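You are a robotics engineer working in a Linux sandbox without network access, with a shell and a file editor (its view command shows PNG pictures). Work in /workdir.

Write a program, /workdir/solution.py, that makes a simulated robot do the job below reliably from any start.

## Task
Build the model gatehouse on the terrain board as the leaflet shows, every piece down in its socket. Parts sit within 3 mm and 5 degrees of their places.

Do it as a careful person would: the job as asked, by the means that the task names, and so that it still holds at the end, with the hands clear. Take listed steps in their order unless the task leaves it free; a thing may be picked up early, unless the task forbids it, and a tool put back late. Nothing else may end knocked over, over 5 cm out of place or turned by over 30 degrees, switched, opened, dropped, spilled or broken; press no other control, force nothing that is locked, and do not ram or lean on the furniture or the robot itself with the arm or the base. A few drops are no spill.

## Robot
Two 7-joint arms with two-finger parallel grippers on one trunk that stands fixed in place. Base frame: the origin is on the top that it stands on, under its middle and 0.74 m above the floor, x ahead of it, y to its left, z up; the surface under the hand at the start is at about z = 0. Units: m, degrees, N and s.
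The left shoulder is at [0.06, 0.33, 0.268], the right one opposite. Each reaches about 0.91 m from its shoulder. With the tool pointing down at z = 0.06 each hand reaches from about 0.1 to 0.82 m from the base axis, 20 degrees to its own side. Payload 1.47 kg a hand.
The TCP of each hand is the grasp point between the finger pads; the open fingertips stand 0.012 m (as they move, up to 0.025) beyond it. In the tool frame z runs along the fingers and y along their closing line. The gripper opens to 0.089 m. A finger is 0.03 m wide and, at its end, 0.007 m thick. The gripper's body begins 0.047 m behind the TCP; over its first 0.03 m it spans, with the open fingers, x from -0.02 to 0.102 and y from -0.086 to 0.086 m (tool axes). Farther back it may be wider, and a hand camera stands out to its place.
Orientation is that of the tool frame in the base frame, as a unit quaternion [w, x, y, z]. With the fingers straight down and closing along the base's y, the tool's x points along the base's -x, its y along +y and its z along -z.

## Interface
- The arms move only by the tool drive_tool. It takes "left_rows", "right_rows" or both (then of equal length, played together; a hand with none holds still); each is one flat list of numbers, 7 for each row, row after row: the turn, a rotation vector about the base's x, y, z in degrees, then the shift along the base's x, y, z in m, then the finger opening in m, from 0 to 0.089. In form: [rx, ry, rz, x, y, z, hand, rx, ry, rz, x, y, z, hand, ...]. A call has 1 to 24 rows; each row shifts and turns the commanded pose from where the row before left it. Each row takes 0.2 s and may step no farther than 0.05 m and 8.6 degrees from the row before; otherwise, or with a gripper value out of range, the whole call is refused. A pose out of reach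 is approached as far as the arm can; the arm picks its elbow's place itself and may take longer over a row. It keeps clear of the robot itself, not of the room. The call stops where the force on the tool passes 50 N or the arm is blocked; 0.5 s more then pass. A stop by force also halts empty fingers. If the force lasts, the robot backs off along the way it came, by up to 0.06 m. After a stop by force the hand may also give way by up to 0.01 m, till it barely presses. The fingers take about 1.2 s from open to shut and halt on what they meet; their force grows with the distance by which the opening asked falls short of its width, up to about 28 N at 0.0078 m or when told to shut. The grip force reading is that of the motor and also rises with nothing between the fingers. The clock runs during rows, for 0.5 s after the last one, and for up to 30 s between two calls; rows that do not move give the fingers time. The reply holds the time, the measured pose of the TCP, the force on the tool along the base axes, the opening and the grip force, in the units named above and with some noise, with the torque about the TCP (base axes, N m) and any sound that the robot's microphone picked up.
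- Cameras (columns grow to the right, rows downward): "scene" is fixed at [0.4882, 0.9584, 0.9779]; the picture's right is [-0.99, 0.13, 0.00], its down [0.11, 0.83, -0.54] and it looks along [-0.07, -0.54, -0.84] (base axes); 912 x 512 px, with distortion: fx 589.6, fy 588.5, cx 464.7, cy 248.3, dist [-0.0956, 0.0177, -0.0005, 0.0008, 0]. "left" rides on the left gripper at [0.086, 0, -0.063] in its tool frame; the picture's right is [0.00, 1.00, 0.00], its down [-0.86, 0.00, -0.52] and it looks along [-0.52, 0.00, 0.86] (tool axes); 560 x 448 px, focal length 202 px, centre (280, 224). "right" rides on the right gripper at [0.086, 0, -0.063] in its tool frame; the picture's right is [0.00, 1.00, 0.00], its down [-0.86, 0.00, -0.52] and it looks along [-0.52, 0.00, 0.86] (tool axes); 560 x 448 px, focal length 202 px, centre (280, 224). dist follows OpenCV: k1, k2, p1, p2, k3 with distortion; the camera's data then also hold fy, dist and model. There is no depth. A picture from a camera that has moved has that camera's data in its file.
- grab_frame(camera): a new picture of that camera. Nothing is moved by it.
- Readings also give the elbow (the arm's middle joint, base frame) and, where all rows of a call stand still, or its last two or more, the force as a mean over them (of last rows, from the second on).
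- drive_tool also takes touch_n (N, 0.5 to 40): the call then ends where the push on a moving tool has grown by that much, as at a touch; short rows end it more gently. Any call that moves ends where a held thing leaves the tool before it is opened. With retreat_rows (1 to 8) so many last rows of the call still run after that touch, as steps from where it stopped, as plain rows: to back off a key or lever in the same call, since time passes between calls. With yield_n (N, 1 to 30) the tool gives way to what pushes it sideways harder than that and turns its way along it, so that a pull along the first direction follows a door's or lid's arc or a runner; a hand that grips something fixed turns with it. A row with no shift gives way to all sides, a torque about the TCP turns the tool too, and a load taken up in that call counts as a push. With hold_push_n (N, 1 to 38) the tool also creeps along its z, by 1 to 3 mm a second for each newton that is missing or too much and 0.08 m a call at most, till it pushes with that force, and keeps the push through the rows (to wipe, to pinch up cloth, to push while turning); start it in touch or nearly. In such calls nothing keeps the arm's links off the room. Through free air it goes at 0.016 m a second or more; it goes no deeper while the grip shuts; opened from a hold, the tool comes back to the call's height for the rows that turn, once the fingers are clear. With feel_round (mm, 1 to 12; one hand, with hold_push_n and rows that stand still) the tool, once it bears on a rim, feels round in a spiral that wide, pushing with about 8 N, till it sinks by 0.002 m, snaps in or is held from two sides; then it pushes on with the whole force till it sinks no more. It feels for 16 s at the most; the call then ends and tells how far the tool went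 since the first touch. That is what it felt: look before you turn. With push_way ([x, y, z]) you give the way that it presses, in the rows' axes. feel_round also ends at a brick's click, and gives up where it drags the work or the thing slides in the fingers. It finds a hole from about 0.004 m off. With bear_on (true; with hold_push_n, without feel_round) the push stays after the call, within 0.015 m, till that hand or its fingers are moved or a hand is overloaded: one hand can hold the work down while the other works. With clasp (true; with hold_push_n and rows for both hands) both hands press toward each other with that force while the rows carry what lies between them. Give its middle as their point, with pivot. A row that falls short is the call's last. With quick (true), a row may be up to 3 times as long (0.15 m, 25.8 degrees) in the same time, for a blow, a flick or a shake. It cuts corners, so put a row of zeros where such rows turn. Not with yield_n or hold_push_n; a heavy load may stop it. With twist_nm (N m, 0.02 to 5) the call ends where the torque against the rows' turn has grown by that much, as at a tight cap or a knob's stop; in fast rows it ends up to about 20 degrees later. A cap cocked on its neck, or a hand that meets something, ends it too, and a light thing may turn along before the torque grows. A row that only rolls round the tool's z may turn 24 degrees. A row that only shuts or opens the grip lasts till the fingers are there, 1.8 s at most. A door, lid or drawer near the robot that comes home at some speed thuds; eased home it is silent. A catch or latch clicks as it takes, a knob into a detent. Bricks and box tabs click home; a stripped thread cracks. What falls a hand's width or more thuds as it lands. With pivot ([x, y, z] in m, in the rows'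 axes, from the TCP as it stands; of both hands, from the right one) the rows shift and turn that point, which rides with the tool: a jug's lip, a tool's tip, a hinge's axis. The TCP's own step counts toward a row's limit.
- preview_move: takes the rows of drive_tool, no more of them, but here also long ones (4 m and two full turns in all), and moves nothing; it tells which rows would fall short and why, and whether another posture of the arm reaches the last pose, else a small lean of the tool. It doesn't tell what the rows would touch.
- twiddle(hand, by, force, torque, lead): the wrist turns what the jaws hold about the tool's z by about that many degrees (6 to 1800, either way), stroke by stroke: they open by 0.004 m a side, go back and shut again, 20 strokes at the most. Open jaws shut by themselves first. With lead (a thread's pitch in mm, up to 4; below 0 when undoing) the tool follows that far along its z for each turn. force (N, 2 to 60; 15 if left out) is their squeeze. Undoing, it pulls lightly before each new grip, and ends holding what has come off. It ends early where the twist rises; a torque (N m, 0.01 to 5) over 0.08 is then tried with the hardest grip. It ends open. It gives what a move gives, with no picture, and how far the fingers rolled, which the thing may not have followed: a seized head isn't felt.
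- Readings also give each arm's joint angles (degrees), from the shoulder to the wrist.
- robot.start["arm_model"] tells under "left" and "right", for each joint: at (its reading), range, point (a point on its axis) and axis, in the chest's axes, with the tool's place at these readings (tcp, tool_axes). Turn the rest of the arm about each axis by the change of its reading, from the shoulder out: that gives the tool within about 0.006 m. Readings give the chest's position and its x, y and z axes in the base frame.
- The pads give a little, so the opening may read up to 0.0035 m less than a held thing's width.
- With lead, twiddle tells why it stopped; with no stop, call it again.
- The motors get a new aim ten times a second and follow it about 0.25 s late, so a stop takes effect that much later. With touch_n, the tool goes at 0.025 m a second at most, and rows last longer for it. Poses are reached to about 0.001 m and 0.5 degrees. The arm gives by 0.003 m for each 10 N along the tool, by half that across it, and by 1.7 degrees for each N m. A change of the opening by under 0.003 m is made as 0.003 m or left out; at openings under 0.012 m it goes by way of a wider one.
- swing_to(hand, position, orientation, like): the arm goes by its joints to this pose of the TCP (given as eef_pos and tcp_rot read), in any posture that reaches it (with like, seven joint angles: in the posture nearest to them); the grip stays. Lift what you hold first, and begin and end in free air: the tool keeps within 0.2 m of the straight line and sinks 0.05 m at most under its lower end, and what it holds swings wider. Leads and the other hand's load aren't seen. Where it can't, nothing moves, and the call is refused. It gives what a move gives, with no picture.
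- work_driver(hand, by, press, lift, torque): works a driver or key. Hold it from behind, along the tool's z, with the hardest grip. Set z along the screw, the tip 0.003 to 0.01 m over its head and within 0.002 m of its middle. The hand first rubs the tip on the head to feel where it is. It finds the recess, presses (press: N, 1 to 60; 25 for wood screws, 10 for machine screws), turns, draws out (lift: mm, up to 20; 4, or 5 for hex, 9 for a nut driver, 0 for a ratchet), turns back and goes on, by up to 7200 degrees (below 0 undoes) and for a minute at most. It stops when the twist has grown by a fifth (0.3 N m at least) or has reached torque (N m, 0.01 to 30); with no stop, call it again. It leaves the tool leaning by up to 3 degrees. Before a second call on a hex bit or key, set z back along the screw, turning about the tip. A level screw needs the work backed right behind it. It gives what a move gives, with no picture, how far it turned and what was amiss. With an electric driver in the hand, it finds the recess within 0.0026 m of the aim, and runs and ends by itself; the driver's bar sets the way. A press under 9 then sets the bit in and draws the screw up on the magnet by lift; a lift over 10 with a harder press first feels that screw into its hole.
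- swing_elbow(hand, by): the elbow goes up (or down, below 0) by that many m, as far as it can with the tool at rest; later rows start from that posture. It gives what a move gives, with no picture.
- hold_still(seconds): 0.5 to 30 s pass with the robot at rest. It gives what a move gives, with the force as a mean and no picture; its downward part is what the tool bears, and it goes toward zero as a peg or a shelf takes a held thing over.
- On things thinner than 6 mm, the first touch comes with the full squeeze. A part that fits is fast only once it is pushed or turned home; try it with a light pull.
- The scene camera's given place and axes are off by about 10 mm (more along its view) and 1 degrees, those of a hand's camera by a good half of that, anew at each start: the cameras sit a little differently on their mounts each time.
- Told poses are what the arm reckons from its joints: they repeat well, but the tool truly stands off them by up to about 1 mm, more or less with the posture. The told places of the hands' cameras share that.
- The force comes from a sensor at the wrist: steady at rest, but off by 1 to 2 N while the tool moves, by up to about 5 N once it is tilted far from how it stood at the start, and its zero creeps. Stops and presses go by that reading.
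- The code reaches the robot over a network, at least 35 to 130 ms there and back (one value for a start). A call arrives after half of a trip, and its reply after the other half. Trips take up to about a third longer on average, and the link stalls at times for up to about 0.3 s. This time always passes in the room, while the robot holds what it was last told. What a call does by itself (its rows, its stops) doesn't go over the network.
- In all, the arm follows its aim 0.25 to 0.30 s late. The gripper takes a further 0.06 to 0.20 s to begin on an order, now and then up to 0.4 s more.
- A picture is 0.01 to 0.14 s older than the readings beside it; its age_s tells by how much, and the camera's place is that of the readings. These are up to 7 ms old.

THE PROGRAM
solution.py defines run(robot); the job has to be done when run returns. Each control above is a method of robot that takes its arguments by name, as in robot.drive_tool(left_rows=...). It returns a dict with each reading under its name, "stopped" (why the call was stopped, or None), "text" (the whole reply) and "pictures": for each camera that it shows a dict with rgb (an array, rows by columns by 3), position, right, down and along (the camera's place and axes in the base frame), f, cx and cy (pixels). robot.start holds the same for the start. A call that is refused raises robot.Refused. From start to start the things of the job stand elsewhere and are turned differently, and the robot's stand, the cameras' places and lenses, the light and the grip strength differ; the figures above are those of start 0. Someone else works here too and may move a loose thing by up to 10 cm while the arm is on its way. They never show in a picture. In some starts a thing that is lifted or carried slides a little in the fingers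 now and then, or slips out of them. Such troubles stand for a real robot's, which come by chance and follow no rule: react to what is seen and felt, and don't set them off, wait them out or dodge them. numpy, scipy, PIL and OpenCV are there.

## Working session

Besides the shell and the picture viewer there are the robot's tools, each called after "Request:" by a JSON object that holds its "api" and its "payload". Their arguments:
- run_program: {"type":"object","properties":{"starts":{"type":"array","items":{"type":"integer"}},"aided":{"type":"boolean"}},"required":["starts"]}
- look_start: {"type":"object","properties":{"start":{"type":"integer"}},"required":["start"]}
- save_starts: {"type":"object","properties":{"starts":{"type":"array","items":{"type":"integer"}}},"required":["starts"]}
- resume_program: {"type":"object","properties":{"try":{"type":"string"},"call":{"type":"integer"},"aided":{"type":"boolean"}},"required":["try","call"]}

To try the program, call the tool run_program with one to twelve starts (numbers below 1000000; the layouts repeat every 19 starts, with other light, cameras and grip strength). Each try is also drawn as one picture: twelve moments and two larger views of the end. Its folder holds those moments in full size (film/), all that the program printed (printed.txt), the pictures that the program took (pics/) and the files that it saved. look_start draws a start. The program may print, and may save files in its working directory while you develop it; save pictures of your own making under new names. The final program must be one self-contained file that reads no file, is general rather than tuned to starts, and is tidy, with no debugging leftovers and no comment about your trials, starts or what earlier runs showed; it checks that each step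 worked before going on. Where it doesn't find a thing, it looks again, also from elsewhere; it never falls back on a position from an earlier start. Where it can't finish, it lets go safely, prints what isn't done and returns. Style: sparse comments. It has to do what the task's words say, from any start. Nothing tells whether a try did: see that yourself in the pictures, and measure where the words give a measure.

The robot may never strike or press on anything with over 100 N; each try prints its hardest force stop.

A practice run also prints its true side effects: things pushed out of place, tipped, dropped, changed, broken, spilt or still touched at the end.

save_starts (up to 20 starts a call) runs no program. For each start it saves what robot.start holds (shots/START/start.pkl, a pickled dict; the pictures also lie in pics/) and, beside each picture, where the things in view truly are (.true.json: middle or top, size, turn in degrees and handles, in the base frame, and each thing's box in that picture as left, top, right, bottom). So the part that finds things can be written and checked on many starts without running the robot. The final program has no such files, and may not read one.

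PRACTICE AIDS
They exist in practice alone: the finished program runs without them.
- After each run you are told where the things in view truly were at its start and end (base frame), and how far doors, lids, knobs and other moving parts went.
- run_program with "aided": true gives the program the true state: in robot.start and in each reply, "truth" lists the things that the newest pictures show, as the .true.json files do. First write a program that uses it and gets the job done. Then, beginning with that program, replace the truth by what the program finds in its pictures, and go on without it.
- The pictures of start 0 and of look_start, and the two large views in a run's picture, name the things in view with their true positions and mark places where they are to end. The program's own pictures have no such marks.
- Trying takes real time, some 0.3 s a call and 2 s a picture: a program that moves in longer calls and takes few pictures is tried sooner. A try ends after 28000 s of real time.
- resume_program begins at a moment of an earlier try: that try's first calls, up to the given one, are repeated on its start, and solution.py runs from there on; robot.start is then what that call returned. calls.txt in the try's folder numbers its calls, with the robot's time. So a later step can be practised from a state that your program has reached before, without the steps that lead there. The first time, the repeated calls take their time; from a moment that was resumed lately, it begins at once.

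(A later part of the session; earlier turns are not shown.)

View /workdir/v/a.png

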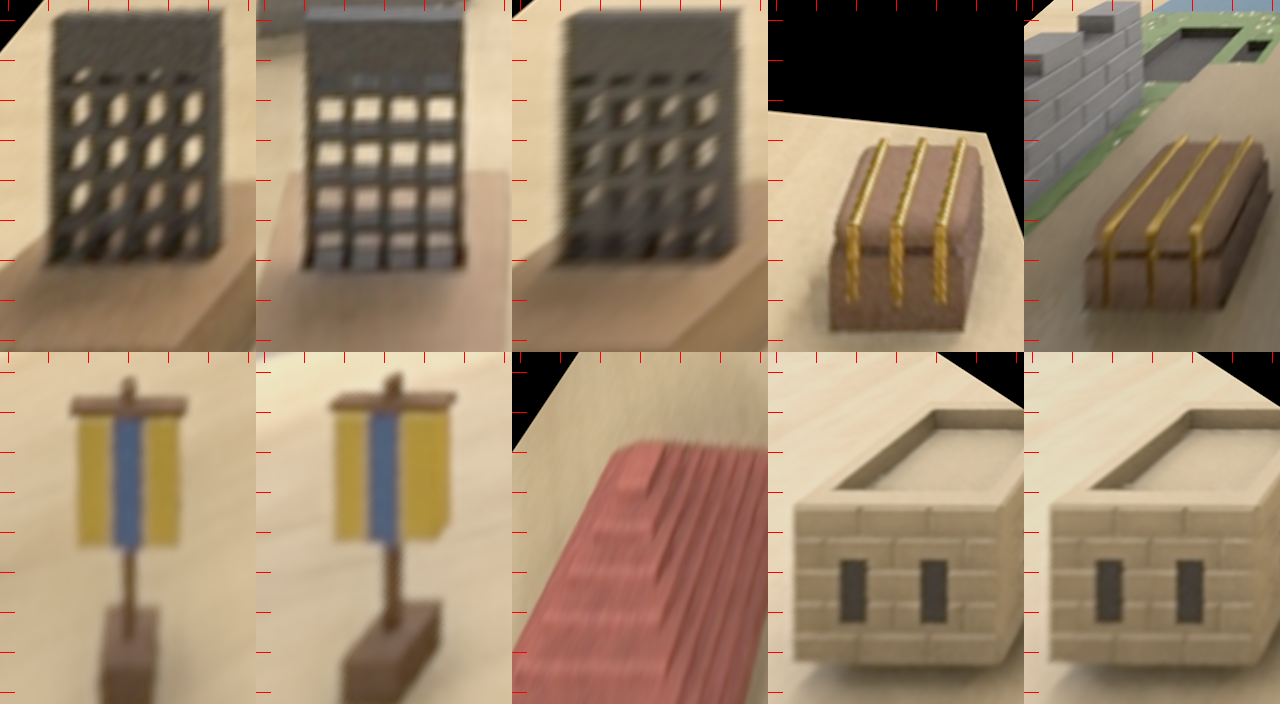

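```bash
cd /workdir && wc -l src/*.py && cat src/a_head.py src/b_arm.py src/c_kit.py
```

```text
  157 src/a_head.py
  122 src/b_arm.py
  157 src/c_kit.py
  242 src/d_vision.py
  144 src/e_motion.py
  385 src/f_survey.py
  112 src/g_plan.py
  146 src/h_build.py
 1465 total
"""Builds the model gatehouse: looks the table over, then picks, places and checks piece by piece."""
import itertools
from collections import namedtuple
from contextlib import suppress
from functools import cached_property, lru_cache

import cv2
import numpy as np
from scipy import ndimage
from scipy.optimize import least_squares
from scipy.sparse.csgraph import dijkstra
from scipy.spatial import ConvexHull
from scipy.spatial.transform import Rotation

HANDS = ('left', 'right')
OTHER = {'left': 'right', 'right': 'left'}
MM = 0.001
DEG = np.pi / 180
UP = np.array([0.0, 0.0, 1.0])
TOOL_DOWN = np.diag([-1.0, 1.0, -1.0])
WIDE_OPEN = 0.089


class Trouble(Exception):
    """A step did not go as planned."""


# ---------------------------------------------------------------- geometry

def rot(axis, angle):
    angle = np.asarray(angle, float)
    i, j = (axis + 1) % 3, (axis + 2) % 3
    R = np.zeros(angle.shape + (3, 3))
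    R[..., axis, axis] = 1
    R[..., i, i] = R[..., j, j] = np.cos(angle)
    R[..., j, i] = np.sin(angle)
    R[..., i, j] = -R[..., j, i]
    return R


def pose(p=(0, 0, 0), R=np.eye(3)):
    p, R = np.asarray(p, float), np.asarray(R, float)
    T = np.zeros(np.broadcast_shapes(p.shape[:-1], R.shape[:-2]) + (4, 4))
    T[..., :3, :3], T[..., :3, 3], T[..., 3, 3] = R, p, 1
    return T


def inverse(T):
    return np.linalg.inv(T)


def apply(T, points):
    return points @ T[:3, :3].T + T[:3, 3]


def raised(T, by):
    return pose((0, 0, by)) @ T


def backed(T, by):
    return T @ pose((0, 0, -by))


def twist(step):
    return pose(step[3:], Rotation.from_rotvec(step[:3]).as_matrix())


def turn_between(A, B):
    return Rotation.from_matrix(B[..., :3, :3] @ np.swapaxes(A[..., :3, :3], -1, -2)).as_rotvec()


def apart(A, B):
    return length(A[:3, 3] - B[:3, 3]), length(turn_between(A, B))


def between(A, B, share):
    return pose(A[:3, 3] + share * (B - A)[:3, 3], Rotation.from_rotvec(share * turn_between(A, B)).as_matrix() @ A[:3, :3])


def level(T):
    """The pose with its tilt taken out."""
    return pose(T[:3, 3], rot(2, np.arctan2(T[1, 0] - T[0, 1], T[0, 0] + T[1, 1])))


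def wrap(angle):
    return (angle + np.pi) % (2 * np.pi) - np.pi


def length(v):
    return np.sqrt(np.einsum('...i,...i', v, v))


def unit(v):
    return v / np.maximum(length(v), 1e-12)[..., None]


def grid(xs, ys, z=0.0):
    return np.stack(np.broadcast_arrays(*np.meshgrid(xs, ys, indexing='ij'), z), -1)


def outside(offset, half):
    """Signed distance from a box, given the offset from its middle."""
    out = np.abs(offset) - half
    return length(np.maximum(out, 0)) + np.minimum(out.max(-1), 0)


class Solid:
    """Boxes with rounded edges; a box of no size is a ball. The first axis of frames lists alternatives."""

    def __init__(self, frames, halves, pads=0.0):
        self.frames = frames if frames.ndim == 4 else frames[None]
        count = self.frames.shape[1]
        self.halves, self.pads = np.broadcast_to(halves, (count, 3)), np.broadcast_to(pads, count)

    @classmethod
    def boxes(cls, lo, hi, pad=0.0):
        lo, hi = np.atleast_2d(lo, hi)
        return cls(pose((lo + hi) / 2), np.abs(hi - lo) / 2, pad)

    @classmethod
    def rod(cls, a, b, radius):
        return cls(pose(np.linspace(a, b, int(length(np.subtract(a, b)) / radius) + 2)), 0.0, radius)

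    @classmethod
    def join(cls, solids):
        count, = np.broadcast_shapes(*(len(s.frames) for s in solids))
        return cls(np.concatenate([np.broadcast_to(s.frames, (count,) + s.frames.shape[1:]) for s in solids], 1),
                   np.vstack([s.halves for s in solids]), np.hstack([s.pads for s in solids]))

    def __add__(self, other):
        return Solid.join([self, other])

    def at(self, T):
        return Solid(T[..., None, :, :] @ self.frames, self.halves, self.pads)

    def gap(self, other, enough=0.03):
        """Least distance to the other solid for each alternative, never overrated and capped at enough."""
        count, = np.broadcast_shapes(len(self.frames), len(other.frames))
        here, there = self.frames[..., :3, 3], other.frames[..., :3, 3]
        square = (here ** 2).sum(-1)[:, :, None] + (there ** 2).sum(-1)[:, None] - 2 * here @ there.swapaxes(1, 2)
        span = (length(self.halves) + self.pads)[:, None] + length(other.halves) + other.pads + enough
        n, i, j = np.nonzero(square < span ** 2)
        A, B = self.frames[n % len(self.frames), i], other.frames[n % len(other.frames), j]
        a, b, pads, way = self.halves[i], other.halves[j], self.pads[i] + other.pads[j], B[:, :3, 3] - A[:, :3, 3]
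        in_a, in_b = (np.einsum('nk,nkl->nl', way, F[:, :3, :3]) for F in (A, B))
        gap = np.maximum(outside(in_a, a) - length(b), outside(in_b, b) - length(a))
        k = np.flatnonzero((gap - pads < enough) & a.any(1) & b.any(1))
        R = A[k, :3, :3].swapaxes(1, 2) @ B[k, :3, :3]
        own, theirs = np.broadcast_to(np.eye(3), R.shape), R.swapaxes(1, 2)
        axes = unit(np.hstack([own, theirs, np.cross(own[:, :, None], theirs[:, None]).reshape(-1, 9, 3) + 1e-9]))
        split = np.abs(axes @ in_a[k, :, None]) - np.abs(axes) @ a[k, :, None] - np.abs(axes @ R) @ b[k, :, None]
        gap[k] = np.maximum(gap[k], split.max(1)[:, 0])
        least = np.full(count, enough)
        np.minimum.at(least, n, gap - pads)
        return least


# ---------------------------------------------------------------- the robot's body

SHOULDER = {'left': np.array([0.06, 0.33, 0.268]), 'right': np.array([0.06, -0.33, 0.268])}
JOINT_SIGN = {'left': np.array([-1, 1, -1, 1, -1, 1, -1]), 'right': np.ones(7)}
LIMITS = np.radians([[-172, -113, -172, 35, -172, -92, -172], [172, 115, 172, 176, 172, 175, 172]])
UPPER = np.array([0.0525, 0, 0.293])
FORE = np.array([-0.0775, 0, 0.3425])
WRIST = np.array([-0.076, 0, 0.247])
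CAMERA = np.array([0.086, 0, -0.063])

# Rods of the left arm, link by link: two ends and a radius in mm. The right arm mirrors them.
RODS = [[((0, 0, 0), (0, -50, 0), 53)],
        [((0, -80, 0), (0, -80, 110), 46), ((0, -40, 110), (0, 0, 110), 50), ((0, 0, 150), (0, 0, 190), 47)],
        [((10, 0, 220), (52, 0, 293), 48)],
        [((0, 35, 0), (0, 70, 0), 46), ((-25, 70, 25), (-77, 70, 70), 43), ((-77, 35, 70), (-77, 0, 70), 45),
         ((-77, 0, 110), (-77, 0, 160), 43)],
        [((0, 0, -160), (0, 70, -90), 30), ((0, 70, -60), (0, 60, 0), 33)],
        [((0, 35, 0), (0, 0, 0), 42), ((-38, 0, 0), (-76, 0, 0), 43), ((-76, 0, 40), (-76, 0, 70), 41)]]
LINKS = {hand: [Solid.join([Solid.rod(np.multiply(a, flip) * MM, np.multiply(b, flip) * MM, r * MM) for a, b, r in link])
                for link in RODS] for hand, flip in zip(HANDS, ((1, 1, 1), (1, -1, 1)))}
STANDS = {hand: (Solid.rod((0, 0, -0.24), (0, 0, -0.04), 0.051)
                 + Solid.boxes(np.array([-0.1, -0.025, -0.268]), np.array([0, 0.025, -0.2]))
                 + Solid.rod((0, 0, -0.275), (0, 0, -0.27), 0.064)).at(pose(SHOULDER[hand])) for hand in HANDS}
MAST = (Solid.rod((0, 0, 0), (0, 0, 0.01), 0.055) + Solid.rod((0, 0, 0.05), (-0.18, 0, 0.9), 0.03)
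        + Solid.boxes(np.array([[-0.115, -0.025, 0.06], [-0.25, -0.1, 0.82]]),
                      np.array([[0.065, 0.025, 0.11], [-0.03, 0.1, 1.0]])))
PALM = Solid.boxes(np.array([[-28, -54, -75], [-38, -54, -178], [-58, -17, -118]]) * MM,
                   np.array([[28, 54, -45], [38, 54, -75], [-34, 17, -82]]) * MM)
CAMERA_BODY = Solid.boxes(np.array([[70, -15, -100], [34, -10, -128]]) * MM,
                          np.array([[112, 15, -56], [90, 10, -88]]) * MM)
FINGER = Solid.boxes(np.array([[-15, 0, -9], [-15, 0, -45], [-13, 0, -78], [-13, 20, -82]]) * MM,
                     np.array([[15, 7, 0], [15, 14, -9], [13, 28, -40], [13, 50, -52]]) * MM)


def tip_reach(opening):
    return np.sqrt(0.05 ** 2 - (opening / 2 - 0.0105) ** 2) - 0.0248


def fingers(opening):
    one = FINGER.at(pose(np.stack([0 * opening, opening / 2, tip_reach(opening)], -1)))
    return one + one.at(pose(R=rot(2, np.pi)))


def gripper(opening):
    return Solid.join([PALM, CAMERA_BODY, fingers(opening)])


def link_frames(hand, q):
    offsets = (SHOULDER[hand], (0, 0, 0), (0, 0, 0), UPPER, FORE, (0, 0, 0), WRIST)
    frames, T = [], np.eye(4)
    for i, offset in enumerate(offsets):
        T = T @ pose(offset, rot(1 if i % 2 else 2, q[..., i] + (np.pi if i == 6 else 0)))
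        frames.append(T)
    return frames


def link_solids(hand, frames):
    return [link.at(T) for link, T in zip(LINKS[hand], frames)]


def postures(hand, T):
    """Joint solutions for a tool pose, swept over the last joint."""
    R, reach = T[:3, :3], T[:3, 3] - SHOULDER[hand]
    side = R.T @ np.cross(UP, reach)
    q7 = np.tile(wrap(np.arctan2(side[0], side[1]) + np.arange(0, 360, 5) * DEG), 2)
    branch = np.repeat([1, -1], len(q7) // 2)
    R6 = R @ rot(2, -q7 - np.pi)
    wrist = reach - R6 @ WRIST
    a, b = length(UPPER), length(FORE)
    bend = ((wrist ** 2).sum(1) - a * a - b * b) / (2 * a * b)
    q4 = np.arccos(np.clip(bend, -1, 1)) + np.arctan2(UPPER[0], UPPER[2]) - np.arctan2(FORE[0], FORE[2])
    local, wrist, y6 = unit(FORE + rot(1, -q4) @ UPPER), unit(wrist), R6[..., 1]
    along = (wrist * y6).sum(1)
    u = unit(y6 - along[:, None] * wrist)
    lean = -local[:, 2] * along / (local[:, 0] * np.sqrt(np.maximum(1 - along ** 2, 0)) + 1e-12)
    across = branch * np.sqrt(np.maximum(1 - lean ** 2, 0))
    z4 = local[:, 2:] * wrist + local[:, :1] * (lean[:, None] * u + across[:, None] * np.cross(wrist, u))
    x4 = unit(wrist - local[:, 2:] * z4) * np.sign(local[:, :1])
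    R4 = np.stack([x4, np.cross(z4, x4), z4], -1)
    R3, Rw = R4 @ rot(1, -q4), R4.swapaxes(1, 2) @ R6
    q = np.stack([np.arctan2(R3[:, 1, 2], R3[:, 0, 2]), np.arccos(np.clip(R3[:, 2, 2], -1, 1)),
                  np.arctan2(R3[:, 2, 1], -R3[:, 2, 0]), q4, np.arctan2(-Rw[:, 0, 1], Rw[:, 1, 1]),
                  np.arctan2(-Rw[:, 2, 0], Rw[:, 2, 2]), q7], 1)[(np.abs(bend) < 1) & (np.abs(lean) <= 1)]
    q = np.vstack([q, wrap(q * [1, -1, 1, 1, 1, 1, 1] + [np.pi, 0, np.pi, 0, 0, 0, 0])])
    return q[within_limits(q)]


def within_limits(q):
    return ((q > LIMITS[0]) & (q < LIMITS[1])).all(-1)


def follow(hand, q, T):
    """Where the postures q end up when the tool is led to T, and which of them get there."""
    for _ in range(7):
        frames = link_frames(hand, q)
        tool = frames[-1]
        miss = np.hstack([T[..., :3, 3] - tool[:, :3, 3], turn_between(tool, T)])
        arrived = length(miss) < 0.5 * MM
        if arrived.all():
            break
        axes = np.stack([F[:, :3, 1 if i % 2 else 2] for i, F in enumerate(frames)], 1)
        levers = np.stack([tool[:, :3, 3] - F[:, :3, 3] for F in frames], 1)
        J = np.concatenate([np.cross(axes, levers), axes], 2)
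        step = (J @ np.linalg.solve(J.swapaxes(1, 2) @ J + 1e-5 * np.eye(6), miss[..., None]))[..., 0]
        q = q + step / np.maximum(np.abs(step).max(1, keepdims=True) / 0.3, 1)
    return q, arrived & within_limits(q)


def strain(q):
    """Zero for an arm with its elbow up and all joints well within their range."""
    room = np.minimum(q - LIMITS[0], LIMITS[1] - q) / (18 * DEG)
    return (0.6 * q[..., 2] ** 2 + 0.6 * q[..., 4] ** 2 + (np.maximum(1 - room, 0) ** 2).sum(-1)
            + 0.5 * np.maximum(1 - np.abs(q[..., 5]) / (20 * DEG), 0))


def arm_gap(hand, frames, tool, world):
    """Clearance of the links from the world, and of the forearm and the tool from the arm's own root."""
    links = link_solids(hand, frames)
    root = Solid.join([STANDS[hand]] + links[:2])
    return np.minimum(Solid.join(links).gap(world), Solid.join(links[4:] + [tool]).gap(root))


# ---------------------------------------------------------------- the kit (sizes in mm)

def box(sx, sy, z0, z1, colour, x=0, y=0):
    return [(x - sx / 2, y - sy / 2, z0, x + sx / 2, y + sy / 2, z1, colour)]


def foot(sx, sy, top, colour, x=0, chamfer=1.2):
    return box(sx - 2 * chamfer, sy - 2 * chamfer, 0, chamfer, colour, x) + box(sx, sy, chamfer, top, colour, x)


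def pierced(boxes, holes):
    """The boxes with upright holes (width, depth, x, y) cut through them."""
    for sx, sy, x, y in holes:
        rest = []
        for x0, y0, z0, x1, y1, z1, colour in boxes:
            a, b = np.clip([x - sx / 2, x + sx / 2], x0, x1)
            c, d = np.clip([y - sy / 2, y + sy / 2], y0, y1)
            around = [(x0, y0, a, y1), (b, y0, x1, y1), (a, y0, b, c), (a, d, b, y1)]
            rest += [(p, q, z0, r, s, z1, colour) for p, q, r, s in (around if a < b and c < d else [(x0, y0, x1, y1)])
                     if p < r and q < s]
        boxes = rest
    return boxes


class Shape:
    """A thing made of boxes that stands on z = 0 and looks the same in so many turns about z."""

    def __init__(self, name, solid, paint=(), turns=2, faint=()):
        self.name, self.faint = name, len(faint)
        solid = [*faint, *solid]
        self.turns = pose(R=rot(2, np.arange(turns) * 2 * np.pi / turns))
        boxes = list(solid) + list(paint)
        self.lo, self.hi = (np.array([b[k:k + 3] for b in boxes], float) * MM for k in (0, 3))
        self.colours = np.array([list(COLOURS).index(b[6]) for b in boxes])
        self.body_colours = np.unique(self.colours[:len(solid)])
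        lo, hi = self.lo[:len(solid)], self.hi[:len(solid)]
        self.solid, self.bounds = Solid.boxes(lo, hi), Solid.boxes(lo.min(0), hi.max(0))
        self.size, self.middle = hi.max(0) - lo.min(0), (lo.min(0) + hi.max(0)) / 2
        self.radius = length(self.size) / 2
        self.corners = np.array([c for ends in zip(lo, hi) for c in itertools.product(*zip(*ends))])
        share = (hi - lo).prod(1) / (hi - lo).prod(1).sum()
        self.balance = share @ (lo + hi) / 2
        random = np.random.default_rng(0)
        k = random.choice(len(lo), 200 if self.radius > 0.1 else 60, p=share)
        self.inner = lo[k] + (hi - lo)[k] * random.uniform(0.07, 0.93, (len(k), 3))

    @cached_property
    def edges(self):
        """Points along the outer edges, shuffled, and the edges' directions there."""
        points, axes, eye = [], [], np.eye(3)
        for (lo, hi), axis in itertools.product(zip(self.lo[self.faint:], self.hi[self.faint:]), range(3)):
            count = round((hi - lo)[axis] / max(2 * MM, self.radius / 50))
            spans = list(zip(lo, hi))
            spans[axis] = lo[axis] + (np.arange(count) + 0.5) / max(count, 1) * (hi - lo)[axis]
            points += itertools.product(*spans)
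            axes += [axis] * (4 * count)
        points, axes = np.array(points), np.array(axes)
        beside = [points + (a * eye[axes - 1] + b * eye[axes - 2]) * 0.04 * MM for a in (-1, 1) for b in (-1, 1)]
        filled = sum(((p[:, None] >= self.lo) & (p[:, None] <= self.hi)).all(2).any(1) for p in beside)
        sharp = np.random.default_rng(0).permutation(np.flatnonzero(filled == 1))
        return points[sharp], eye[axes[sharp]]

    @cached_property
    def rests(self):
        """The ways it can lie on a flat top, upright first, each with its middle over the origin."""
        hull, downs = ConvexHull(self.corners), [-UP]
        for *down, offset in hull.equations[np.argsort(-hull.equations[:, :3] @ self.balance - hull.equations[:, 3])]:
            below = self.balance - np.multiply(down, np.dot(down, self.balance) + offset)
            ring = np.cross(down, np.vstack([np.eye(3), -np.eye(3)])) * 1.5 * MM
            steady = ((below + ring) @ hull.equations[:, :3].T + hull.equations[:, 3]).max() < 1e-6
            if steady and (self.turns[:, :3, :3] @ down @ np.transpose(downs)).max() < np.cos(12 * DEG):
                downs.append(np.array(down))
        tips = [pose(R=Rotation.align_vectors([-UP], [down])[0].as_matrix()) for down in downs]
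        return [pose((*-apply(T, self.middle)[:2], -apply(T, self.corners)[:, 2].min())) @ T for T in tips]

    def cast(self, origin, rays):
        """How far along each ray it is first hit, and on which box."""
        scale = (1 / np.where(np.abs(rays) < 1e-9, 1e-9, rays)).T.astype(np.float32)
        a, b = (scale[:, :, None] * (ends - origin).T[:, None].astype(np.float32) for ends in (self.lo, self.hi))
        enter, leave = np.minimum(a, b).max(0), np.maximum(a, b).min(0)
        enter[(enter > leave) | (enter < 0)] = np.inf
        return enter.min(1), enter.argmin(1)


class Thing:
    def __init__(self, shape, T):
        self.shape, self.T = shape, T

    @property
    def middle(self):
        return apply(self.T, self.shape.middle)

    @property
    def bounds(self):
        return self.shape.bounds.at(self.T)

    def off(self, T):
        """Distance and angle from a pose, whichever way round it stands."""
        return min((apart(self.T, T @ turn) for turn in self.shape.turns), key=lambda off: off[1])


def storey(colour, top, windows):
    solid = (foot(40, 40, 7, colour) + box(52, 52, 7, top - 7, colour)
             + pierced(box(52, 52, top - 7, top, colour), [(41.2, 41.2, 0, 0)]))
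    paint = [b for at, wide, z0, z1 in windows
             for b in box(wide, 52.3, z0, z1, 'black', x=at) + box(52.3, wide, z0, z1, 'black', y=at)]
    return Shape(f'{colour} storey', solid, paint, turns=4)


# Brightness, redness and yellowness (logarithms, against the table top), each with its spread.
COLOURS = {'wood': ((-0.05, 0, 0), (0.3, 0.05, 0.09)), 'beige': ((-0.28, 0.015, 0.02), (0.37, 0.045, 0.08)),
           'grey': ((-0.52, -0.14, -0.3), (0.4, 0.04, 0.07)), 'red': ((-0.85, 0.62, -0.14), (0.4, 0.13, 0.11)),
           'brown': ((-0.9, 0.17, 0.02), (0.36, 0.055, 0.14)), 'tan': ((-0.68, 0.14, 0.06), (0.36, 0.05, 0.11)),
           'yellow': ((-0.45, 0.08, 0.58), (0.4, 0.08, 0.22)), 'blue': ((-0.45, -0.44, -0.53), (0.4, 0.16, 0.16)),
           'black': ((-1.28, -0.06, -0.18), (0.4, 0.08, 0.14)), 'green': ((-0.48, -0.35, 0.18), (0.4, 0.1, 0.2)),
           'sand': ((-0.22, -0.01, -0.06), (0.32, 0.05, 0.09)), 'white': ((0.05, -0.16, -0.29), (0.35, 0.06, 0.09))}

GREY = storey('grey', 57, [(0, 3, 18, 41)])
BEIGE = storey('beige', 47, [(-10, 6, 17, 32), (10, 6, 17, 32)])
BATTLEMENT = Shape('battlement', foot(40, 40, 7, 'grey') + box(57, 57, 7, 10, 'grey')
                   + pierced(box(57, 57, 10, 20, 'grey'), [(15.2, 15.2, 0, 0)])
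                   + pierced(box(57, 57, 20, 29, 'grey'), [(47, 47, 0, 0), (10.5, 57, -11.25, 0), (10.5, 57, 11.25, 0),
                                                           (57, 10.5, 0, -11.25), (57, 10.5, 0, 11.25)]), turns=4)
ROOF = Shape('roof', foot(40, 40, 7, 'red') + box(57, 57, 7, 13, 'red') + box(7, 7, 53, 58, 'red'), turns=4,
             faint=[b for i in range(8) for b in box(51.5 - 5.55 * i, 51.5 - 5.55 * i, 13 + 5 * i, 18 + 5 * i, 'red')])
WALL = Shape('curtain wall', foot(16, 74, 46, 'grey')
             + [b for y in (-31.5, -10.5, 10.5, 31.5) for b in box(16, 11, 46, 54, 'grey', y=y)])
ARCH = Shape('gate arch', pierced(box(78, 22, 47, 69, 'beige'), [(41.2, 5.2, 0, 0)])
             + [b for s in (-1, 1) for b in box(22.8, 22, 7, 47, 'beige', x=27.6 * s) + foot(14, 16, 7, 'beige', x=30 * s)])
PORTCULLIS = Shape('portcullis', box(40, 4, 0, 80, 'black'))
BANNER = Shape('banner', foot(14, 14, 14, 'brown') + box(4, 4, 14, 78, 'brown') + box(26, 5, 38, 71, 'yellow')
               + box(30, 5, 71, 74, 'brown'), box(8, 5.3, 38, 71, 'blue'))
CHEST = Shape('chest', foot(34, 22, 25, 'brown', chamfer=2) + box(34, 20, 25, 28, 'brown'),
              [b for x in (-11, 0, 11) for b in box(2.5, 22.3, 9, 28.15, 'yellow', x=x)])
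BRIDGE = Shape('bridge', foot(40, 64, 9, 'brown') + box(3, 64, 9, 17, 'brown', x=-18.5) + box(3, 64, 9, 17, 'brown', x=18.5))
BLOCK = Shape('slotted block', box(60, 40, 0, 4, 'tan') + pierced(box(60, 40, 4, 24, 'tan'), [(42, 5, 0, 0)]))
IN_BLOCK = pose((0, 0, 4 * MM))
LEAFLET = Shape('leaflet', box(420, 1, 0, 292, 'white'), turns=1)
LEAFLET_LEAN = pose((0, -0.0965, 0), rot(0, -25 * DEG))
LEAFLET_STAND = Solid.boxes(np.array([-0.21, 0, 0]), np.array([0.21, 0.1, 0.265])).at(inverse(LEAFLET_LEAN))

BOARD_TOP = 22
SOCKETS = [(35.2, 23.2, 0, 65), (41.2, 65.2, 0, -62)] + [
    socket for s in (-1, 1) for socket in ((17.2, 75.2, 68 * s, 58), (41.2, 41.2, 68 * s, -10), (15.2, 17.2, 30 * s, -10))]
BOARD = Shape('board', box(254, 214, 0, 15, 'black') + pierced(box(250, 210, 15, BOARD_TOP, 'green'), SOCKETS),
              box(41.2, 65.2, 15, 15.1, 'blue', y=-62)
              + pierced(box(250, 34, 22, 22.1, 'blue', y=-63) + box(100, 96.5, 22, 22.1, 'sand', y=48.25)
                        + box(36, 105, 22, 22.1, 'sand', y=-52.5), SOCKETS), turns=1)

# The leaflet's steps: each piece, its place on the board (seen from the moat) and how deep it goes in.
Step = namedtuple('Step', 'shape place depth')
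STEPS = [Step(shape, pose(np.array(place) * MM), depth * MM) for shape, place, depth in [
    (CHEST, (0, 65, 15), 7), (WALL, (-68, 58, 15), 7), (WALL, (68, 58, 15), 7),
    (ARCH, (0, -10, 15), 7), (PORTCULLIS, (0, -10, 22), 62),
    (GREY, (-68, -10, 15), 7), (GREY, (68, -10, 15), 7), (BEIGE, (-68, -10, 65), 7), (BEIGE, (68, -10, 65), 7),
    (BATTLEMENT, (-68, -10, 105), 7), (BEIGE, (68, -10, 105), 7),
    (BANNER, (-68, -10, 115), 10), (ROOF, (68, -10, 145), 7), (BRIDGE, (0, -62, 15), 7)]]
```

```bash
cd /workdir && cat src/d_vision.py src/e_motion.py
```

```text
# ---------------------------------------------------------------- seeing

TABLE_RGB = np.array([180.0, 150.0, 104.0])
DIRECTIONS = 8
BALL = unit(np.array([p for p in itertools.product((-1.0, 0, 1), repeat=3) if any(p)]))


def tint(rgb):
    r, g, b = np.moveaxis(np.log(rgb + 6.0) - np.log(TABLE_RGB + 6), -1, 0)
    return np.stack([(r + g + b) / 3, r - g, g - b], -1)


def likeness_table():
    tints = tint(np.stack(np.meshgrid(*[np.arange(2, 256, 4)] * 3, indexing='ij'), -1).reshape(-1, 3))
    grain = 0.012 * np.exp(-tints[:, :1])
    miss = [(((tints - mean) / np.hypot(spread, grain)) ** 2).sum(1) for mean, spread in COLOURS.values()]
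    return (1 / (1 + (np.array(miss) / 7) ** 3)).astype(np.float32)


LIKENESS = likeness_table()


def camera_pose(picture):
    axes = np.transpose([picture[k] for k in ('right', 'down', 'along')])
    return pose(picture['position'], Rotation.from_matrix(axes).as_matrix())


class Camera:
    def __init__(self):
        self.fix, self.slack = np.eye(4), 0.007
        self.wood = TABLE_RGB


class View:
    """One picture of a hand's camera, free of colour cast, with the robot masked out."""

    def __init__(self, picture, camera, tool, own, robot):
        self.camera, self.told, self.tool = camera, camera_pose(picture), tool
        self.focal, self.centre = picture['f'], np.array([picture['cx'], picture['cy']]) - 0.5
        rgb = picture['rgb']
        self.fingerless = self.mask(robot, rgb.shape[:2])
        self.free = self.fingerless & self.mask(own.at(tool), rgb.shape[:2])
        rgb = cv2.GaussianBlur(rgb.astype(np.float32), (0, 0), 0.6)
        pixels = rgb[self.free][::7]
        bright, red, yellow = tint(pixels).T
        wood = (bright > -0.7) & (np.abs(red) < 0.15) & (np.abs(yellow - 0.05) < 0.2)
        if wood.sum() > 2000:
            camera.wood = np.median(pixels[wood], 0)
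        self.rgb = rgb * (TABLE_RGB / camera.wood).astype(np.float32)
        self.codes = (np.clip(self.rgb, 0, 255).astype(np.int32) >> 2) @ np.array([4096, 64, 1], np.int32)

    @property
    def T(self):
        return self.told @ self.camera.fix

    def mask(self, robot, size):
        free = np.full(size, 255, np.uint8)
        for F, half, pad in zip(inverse(self.T) @ robot.frames[0], robot.halves, robot.pads):
            points = apply(F, np.sign(BALL) * half + BALL * pad * 1.1)
            if points[:, 2].max() > 0.01:
                uv = points[:, :2] / np.maximum(points[:, 2:], 0.01) * self.focal + self.centre
                cv2.fillConvexPoly(free, cv2.convexHull(uv.round().astype(np.int32)), 0)
        free[[0, -1]] = free[:, [0, -1]] = 0
        return cv2.erode(free, np.ones((5, 5))) > 0

    def project(self, points):
        T = self.T
        seen = (points - T[:3, 3]) @ T[:3, :3]
        return np.where(seen[..., 2:] > 0.01, seen[..., :2] / np.maximum(seen[..., 2:], 0.01) * self.focal + self.centre, -9)

    def pixel(self, points):
        """Row and column of each point; those out of the picture land on its masked rim."""
        uv = np.clip(self.project(points) + 0.5, 0, np.subtract(self.free.shape[::-1], 1)).astype(np.int32)
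        return uv[..., 1], uv[..., 0]

    def shows(self, points, things=()):
        pixel, eye = self.pixel(points), self.T[:3, 3]
        before_fingers = (apply(inverse(self.tool), points)[..., [0, 2]] > (0.016, -0.038)).all(-1)
        seen = np.where(before_fingers, self.fingerless[pixel], self.free[pixel])
        rays = points - eye
        for thing in things:
            k = np.flatnonzero(seen & (length(np.cross(unit(rays), thing.middle - eye)) < thing.shape.radius))
            if len(k):
                hit = thing.shape.cast(apply(inverse(thing.T), eye), rays[k] @ thing.T[:3, :3])[0]
                seen[k] = hit > 1 - 0.5 * MM / length(rays[k])
        return seen

    def like(self, colour):
        return LIKENESS[list(COLOURS).index(colour)][self.codes]

    def normals(self, points, tangents):
        along = unit(self.project(points + tangents * 1e-4) - self.project(points))
        return along[:, ::-1] * [-1, 1]

    @cached_property
    def edge_maps(self):
        """For each direction, how clear an edge across it runs near each pixel."""
        level = cv2.blur(self.rgb.mean(2), (5, 5)) + 25
        gx, gy = (cv2.Sobel(self.rgb, -1, *d) / (8 * level[..., None]) for d in ((1, 0), (0, 1)))
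        a, b = (cv2.GaussianBlur(m.mean(2), (0, 0), 0.7) for m in (gx * gx - gy * gy, 2 * gx * gy))
        power = np.hypot(a, b) + 1e-9
        maps = []
        for angle in np.arange(DIRECTIONS) * 2 * np.pi / DIRECTIONS:
            aligned = np.maximum(a * np.cos(angle) + b * np.sin(angle), 0) / power
            clear = cv2.GaussianBlur((power / (power + 0.025 ** 2) * aligned ** 3).astype(np.float32), (0, 0), 0.8)
            maps.append(np.where(self.free, clear * 255, 60).astype(np.uint8))
        return np.array(maps)

    @cached_property
    def clutter(self):
        """How unlike the bare table each pixel is, by its colour or by the edges round it."""
        edges = cv2.GaussianBlur(np.where(self.free, self.edge_maps.max(0), 0).astype(np.float32), (0, 0), 3) / 255
        return np.maximum(1 - self.like('wood'), np.clip(4 * edges - 0.4, 0, 1))

    def nearest_edges(self, uv, normals, reach):
        """Offset along each normal to the clearest edge within reach pixels, and its contrast."""
        steps = np.arange(-reach - 1.5, reach + 1.6, 0.5)
        line = uv[:, None] + steps[:, None] * normals[:, None]
        profile = sum(cv2.remap(self.rgb, (line + side * normals[:, None, ::-1] * [-1, 1]).astype(np.float32), None,
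                                cv2.INTER_CUBIC, borderMode=cv2.BORDER_REPLICATE) for side in (-1, 0, 1)) / 3
        slope = length(profile[:, 2:] - profile[:, :-2]) / (1.7 * (profile.mean((1, 2))[:, None] + 25))
        before, at, after, steps = slope[:, :-2], slope[:, 1:-1], slope[:, 2:], steps[2:-2]
        worth = np.sqrt(at) * ((at > before) & (at >= after)) * np.exp(-(steps / reach) ** 2)
        k = np.arange(len(uv)), worth.argmax(1)
        fraction = (before[k] - after[k]) / np.minimum(2 * (before[k] - 2 * at[k] + after[k]), -1e-9)
        return steps[k[1]] + 0.5 * np.clip(fraction, -1, 1), np.where(worth[k] > 0, at[k], 0)


def visible_edges(view, thing, others=(), limit=None):
    points, tangents = (a[:limit] for a in thing.shape.edges)
    points, tangents = apply(thing.T, points), tangents @ thing.T[:3, :3].T
    seen = view.shows(points, [thing, *others])
    seen &= np.abs((unit(points - view.T[:3, 3]) * tangents).sum(1)) < 0.97
    return points[seen], tangents[seen]


def visible_faces(view, thing):
    eye = apply(inverse(thing.T), view.T[:3, 3])
    rays = thing.shape.inner - eye
    hit, k = thing.shape.cast(eye, rays)
    return apply(thing.T, eye + rays * np.minimum(hit, 1)[:, None]), thing.shape.colours[k]


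def best_views(views, point, things=(), count=4):
    """The nearest views that show the surroundings of a point."""
    probes = point + BALL * [0.025, 0.025, 0.005]
    views = sorted(views, key=lambda view: length(view.T[:3, 3] - point))
    return list(itertools.islice((view for view in views if view.shows(probes, things).mean() > 0.7), count))


def search(shape, starts, offsets, views):
    """Tries each start pose at each offset; gives the best pose of each start, the likeliest first."""
    found = []
    for T in starts:
        thing, score = Thing(shape, T), np.zeros(len(offsets))
        for view in views:
            points, tangents = visible_edges(view, thing, limit=450 if shape.radius > 0.1 else 150)
            if len(points):
                normals = view.normals(points, tangents)
                way = np.round(np.arctan2(normals[:, 1], normals[:, 0]) / np.pi * DIRECTIONS).astype(int) % DIRECTIONS
                score += view.edge_maps[(way, *view.pixel(points + offsets[:, None]))].mean(1) / 255
            points, colours = visible_faces(view, thing)
            pixel = view.pixel(points + offsets[:, None])
            score += 0.7 * np.where(view.free[pixel], LIKENESS[colours, view.codes[pixel]], 0.3).mean(1)
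        found.append((score.max() / len(views), pose(offsets[score.argmax()]) @ T))
    return sorted(found, key=lambda f: -f[0])


def spun(rest, point, span=2 * np.pi, step=10 * DEG):
    return pose(point, rot(2, np.arange(0, span - 1e-6, step))) @ rest


def patch(span, step):
    steps = np.arange(-span, span + 1e-6, step)
    return grid(steps, steps).reshape(-1, 3)


def align(things, views, others, pivot, spread, reaches=(5, 3, 2, 1.5)):
    """The motion that lays the things' edges on those in the views.

    spread is how far they may be off: degrees about and mm along the axes of the pivot."""
    spread = np.multiply(spread, [DEG] * 3 + [MM] * 3)
    edges = [[np.vstack(a) for a in zip(*(visible_edges(view, t, [o for o in (*things, *others) if o is not t])
                                          for t in things))] for view in views]
    total = np.zeros(6)
    for reach in reaches:
        motion, rows = pivot @ twist(total) @ inverse(pivot), [np.zeros((0, 8))]
        for view, (points, tangents) in zip(views, edges):
            if len(points):
                points = apply(motion, points)
                uv, normals = view.project(points), view.normals(points, tangents @ motion[:3, :3].T)
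                offset, contrast = view.nearest_edges(uv, normals, reach)
                pull = np.stack([((view.project(points + axis * 1e-5) - uv) * normals).sum(1) * 1e5
                                 for axis in pivot[:3, :3].T], 1)
                rows.append(np.column_stack([np.cross(apply(inverse(pivot), points), pull), pull, offset,
                                             contrast ** 2 / (contrast ** 2 + 0.03 ** 2)]))
        rows = np.vstack(rows)
        J, offset, trust, step = rows[:, :6] * spread, rows[:, 6], rows[:, 7], np.zeros(6)
        for tolerance in reach * np.array([1, 0.6, 0.4, 0.3, 0.3]):
            weight = trust / (1 + ((offset - J @ step) / tolerance) ** 2) ** 2 / tolerance ** 2 / 8
            step = np.linalg.solve((J.T * weight) @ J + np.eye(6), (J.T * weight) @ offset - total / (spread + 1e-12))
        total += step * spread
    return pivot @ twist(total) @ inverse(pivot)


def settle(thing, views, others, spread=(0, 0, 10, 8, 8, 0), reaches=(5, 3, 2, 1.5)):
    """The thing where the views show it, by default shifted and turned on its level."""
    return Thing(thing.shape, align([thing], views, others, pose(thing.middle), spread, reaches) @ thing.T)


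def evidence(thing, views, others=()):
    """How well the views bear a thing out, from 0 to 1, by its edges and its colours."""
    edge, colour = [np.zeros(12)], [np.zeros(2)]
    for view in views:
        points, tangents = visible_edges(view, thing, others)
        if len(points):
            offset, contrast = view.nearest_edges(view.project(points), view.normals(points, tangents), 2)
            pixel = view.focal / length(thing.middle - view.T[:3, 3]) * MM
            edge.append(contrast ** 2 / (contrast ** 2 + 0.02 ** 2) / (1 + (offset / np.hypot(0.7, 0.6 * pixel)) ** 4))
        points, colours = visible_faces(view, thing)
        colour.append(LIKENESS[colours, view.codes[view.pixel(points)]][view.shows(points, others)])
    return np.hstack(edge).mean(), np.hstack(colour).mean()


def peaks(heat, spacing, floor, count):
    """Cells that top their surroundings, the highest first."""
    tops = np.argwhere((heat == ndimage.maximum_filter(heat, spacing)) & (heat > floor))
    return [tuple(cell) for cell in tops[np.argsort(-heat[tuple(tops.T)])][:count]]


def on_plane(views, cells, measure, things=(), reach=1.3):
    """Mean of a measure of each view over the cells, nearer views counting more, and the weight behind it."""
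    total, weight = np.zeros(cells.shape[:-1]), np.zeros(cells.shape[:-1])
    for view in views:
        distance = length(cells - view.T[:3, 3])
        near = distance < reach
        share = view.shows(cells[near], things) * (view.focal / distance[near] / 600) ** 2
        total[near] += share * measure(view)[view.pixel(cells[near])]
        weight[near] += share
    return total / (weight + 1e-9), weight


# ---------------------------------------------------------------- moving

MARGIN = 0.016
LEVERS = np.array([0.6, 0.6, 0.4, 0.55, 0.3, 0.3, 0.13])
FOLDED = np.radians([[-20, 0, 115, 0, 85], [10, 0, 95, 0, 75]])


class Dropped(Trouble):
    """The piece has left the fingers."""


class Arms:
    """Moves the two arms, one at a time, and knows what they hold."""

    def __init__(self, robot):
        self.robot, self.state = robot, robot.start
        self.cameras = {hand: Camera() for hand in HANDS}
        self.asked = dict.fromkeys(HANDS, WIDE_OPEN)
        self.held = dict.fromkeys(HANDS)
        self.grasped = 0.0
        self.aimed = {hand: self.tool(hand) for hand in HANDS}
        self.random = np.random.default_rng(0)

    def tool(self, hand):
        return pose(self.state[hand + '_eef_pos'], Rotation.from_quat(np.roll(self.state[hand + '_tcp_rot'], -1)).as_matrix())

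    def joints(self, hand):
        return np.radians(self.state[hand + '_joint angles']) * JOINT_SIGN[hand]

    def opening(self, hand):
        return np.array(self.state[hand + '_grip_width'])

    def force(self, hand):
        return np.array(self.state[hand + '_contact_force'])

    def loaded_gripper(self, hand):
        solid = gripper(self.opening(hand))
        return solid + self.held[hand].bounds if self.held[hand] else solid

    def body(self, hand, q=None):
        frames = link_frames(hand, self.joints(hand) if q is None else q)
        return Solid.join([STANDS[hand], *link_solids(hand, frames), self.loaded_gripper(hand).at(frames[-1])])

    def view(self, hand, picture=None):
        picture = picture or self.robot.grab_frame(camera=hand)['pictures'][hand]
        camera, own = self.cameras[hand], PALM + fingers(self.opening(hand))
        robot = Solid.join([MAST, self.body(OTHER[hand]), STANDS[hand], *link_solids(hand, link_frames(hand, self.joints(hand))[:2])])
        return View(picture, camera, self.tool(hand), Solid(own.frames, own.halves, camera.slack), robot)

    def call(self, control, **arguments):
        try:
            self.state = getattr(self.robot, control)(**arguments)
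        except self.robot.Refused as refusal:
            raise Trouble(f'the robot refused a move ({refusal})') from None
        stopped = self.state['stopped'] or ''
        for hand in HANDS:
            if self.held[hand] and ('left the tool' in stopped or self.opening(hand) < 0.4 * self.grasped):
                raise Dropped(f'the {self.held[hand].shape.name} slipped out of the fingers')
        return stopped

    def pause(self):
        self.call('hold_still', seconds=0.5)

    def grip(self, hand, opening):
        self.asked[hand] = float(opening)
        self.call('drive_tool', **{hand + '_rows': [0.0] * 6 + [self.asked[hand]]})

    def drive(self, hand, *goals, step=0.02, **options):
        """Leads the tool straight from goal to goal and tells what stopped it, if anything."""
        start = self.aimed[hand]
        if np.greater(apart(start, self.tool(hand)), (2 * MM, 1.5 * DEG)).any():
            start = self.tool(hand)
        rows = []
        for here, goal in zip((start, *goals), goals):
            turn, shift = np.degrees(turn_between(here, goal)), goal[:3, 3] - here[:3, 3]
            count = int(max(min(length(shift) / step, 19), length(shift) / 0.045, length(turn) / 5)) + 1
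            rows += [*map(float, turn / count), *map(float, shift / count), self.asked[hand]] * count
        stopped = self.call('drive_tool', **{hand + '_rows': rows}, **options)
        self.aimed[hand] = self.tool(hand) if stopped else between(goals[-1], self.tool(hand), 0.3)
        return stopped

    def gaps(self, hand, q, world):
        frames = link_frames(hand, q)
        tool = self.loaded_gripper(hand).at(frames[-1])
        return np.minimum(arm_gap(hand, frames, tool, world) - 0.004, tool.gap(world))

    def route(self, hand, goal, world):
        """Postures between which the joints can go straight, from here to the goal."""
        ends = np.array([self.joints(hand), goal])
        tools, end_gaps = link_frames(hand, ends)[-1], self.gaps(hand, ends, world)

        def clear(a, b):
            q = np.linspace(a, b, int(np.abs(b - a) @ LEVERS / 0.02) + 2)
            eased = end_gaps - MM + 0.05 * np.abs(q[:, None] - ends) @ LEVERS
            return all((self.gaps(hand, q[k::4], world) >= np.minimum(eased[k::4].min(1), MARGIN)).all()
                       for k in (2, 0, 1, 3) if k < len(q))

        if clear(*ends):
            return ends[1:]
        nodes, q = [], ends
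        for height in (0.03, 0.06, 0.1, 0.16, 0.24):
            q, _ = follow(hand, q, raised(tools, height))
            nodes += list(q)
        nodes += [np.r_[a, folded, b] for a in ends[:, 0] for b in ends[:, 6] for folded in FOLDED]
        pairs, share = self.random.choice(nodes, (2, 90)), self.random.random((90, 1))
        nodes = np.vstack([nodes, pairs[0] * share + pairs[1] * (1 - share) + self.random.normal(0, 0.3, (90, 7))])
        nodes = np.vstack([ends, nodes[within_limits(nodes) & (self.gaps(hand, nodes, world) > MARGIN)]])
        cost = length((nodes[:, None] - nodes) * LEVERS) + 0.05
        checked = set()
        for _ in range(150):
            before, path = dijkstra(cost, indices=1, return_predecessors=True)[1], [0]
            if before[0] < 0:
                break
            while path[-1] != 1:
                path.append(before[path[-1]])
            for i, j in zip(path, path[1:]):
                if (i, j) not in checked and not clear(nodes[i], nodes[j]):
                    cost[i, j] = cost[j, i] = 0
                    break
                checked.add((i, j))
            else:
                return nodes[path[1:]]
        raise Trouble('there is no clear way')

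    def swing(self, hand, start, goal):
        tools = link_frames(hand, np.linspace(start, goal, 9))[-1]
        way = tools[:, :3, 3]
        bowed = length(way - np.linspace(way[0], way[-1], 9)).max() > 0.08 or way[:, 2].min() < way[[0, -1], 2].min() - 0.02
        if bowed or np.abs(goal - start).max() > 120 * DEG:
            self.swing(hand, start, (start + goal) / 2)
            return self.swing(hand, (start + goal) / 2, goal)
        stopped = self.call('swing_to', hand=hand, position=way[-1].tolist(),
                            orientation=np.roll(Rotation.from_matrix(tools[-1, :3, :3]).as_quat(), 1).tolist(),
                            like=(np.degrees(goal) * JOINT_SIGN[hand]).tolist())
        self.aimed[hand] = between(tools[-1], self.tool(hand), 0.3)
        off = max(length(a[:3, 3] - b[:3, 3]) for a, b in zip(link_frames(hand, goal), link_frames(hand, self.joints(hand))))
        if stopped or off > 0.04:
            raise Trouble(f'the arm did not get where it should ({stopped})')

    def go(self, hand, goal, world):
        for q in self.route(hand, goal, world):
            self.swing(hand, self.joints(hand), q)
```

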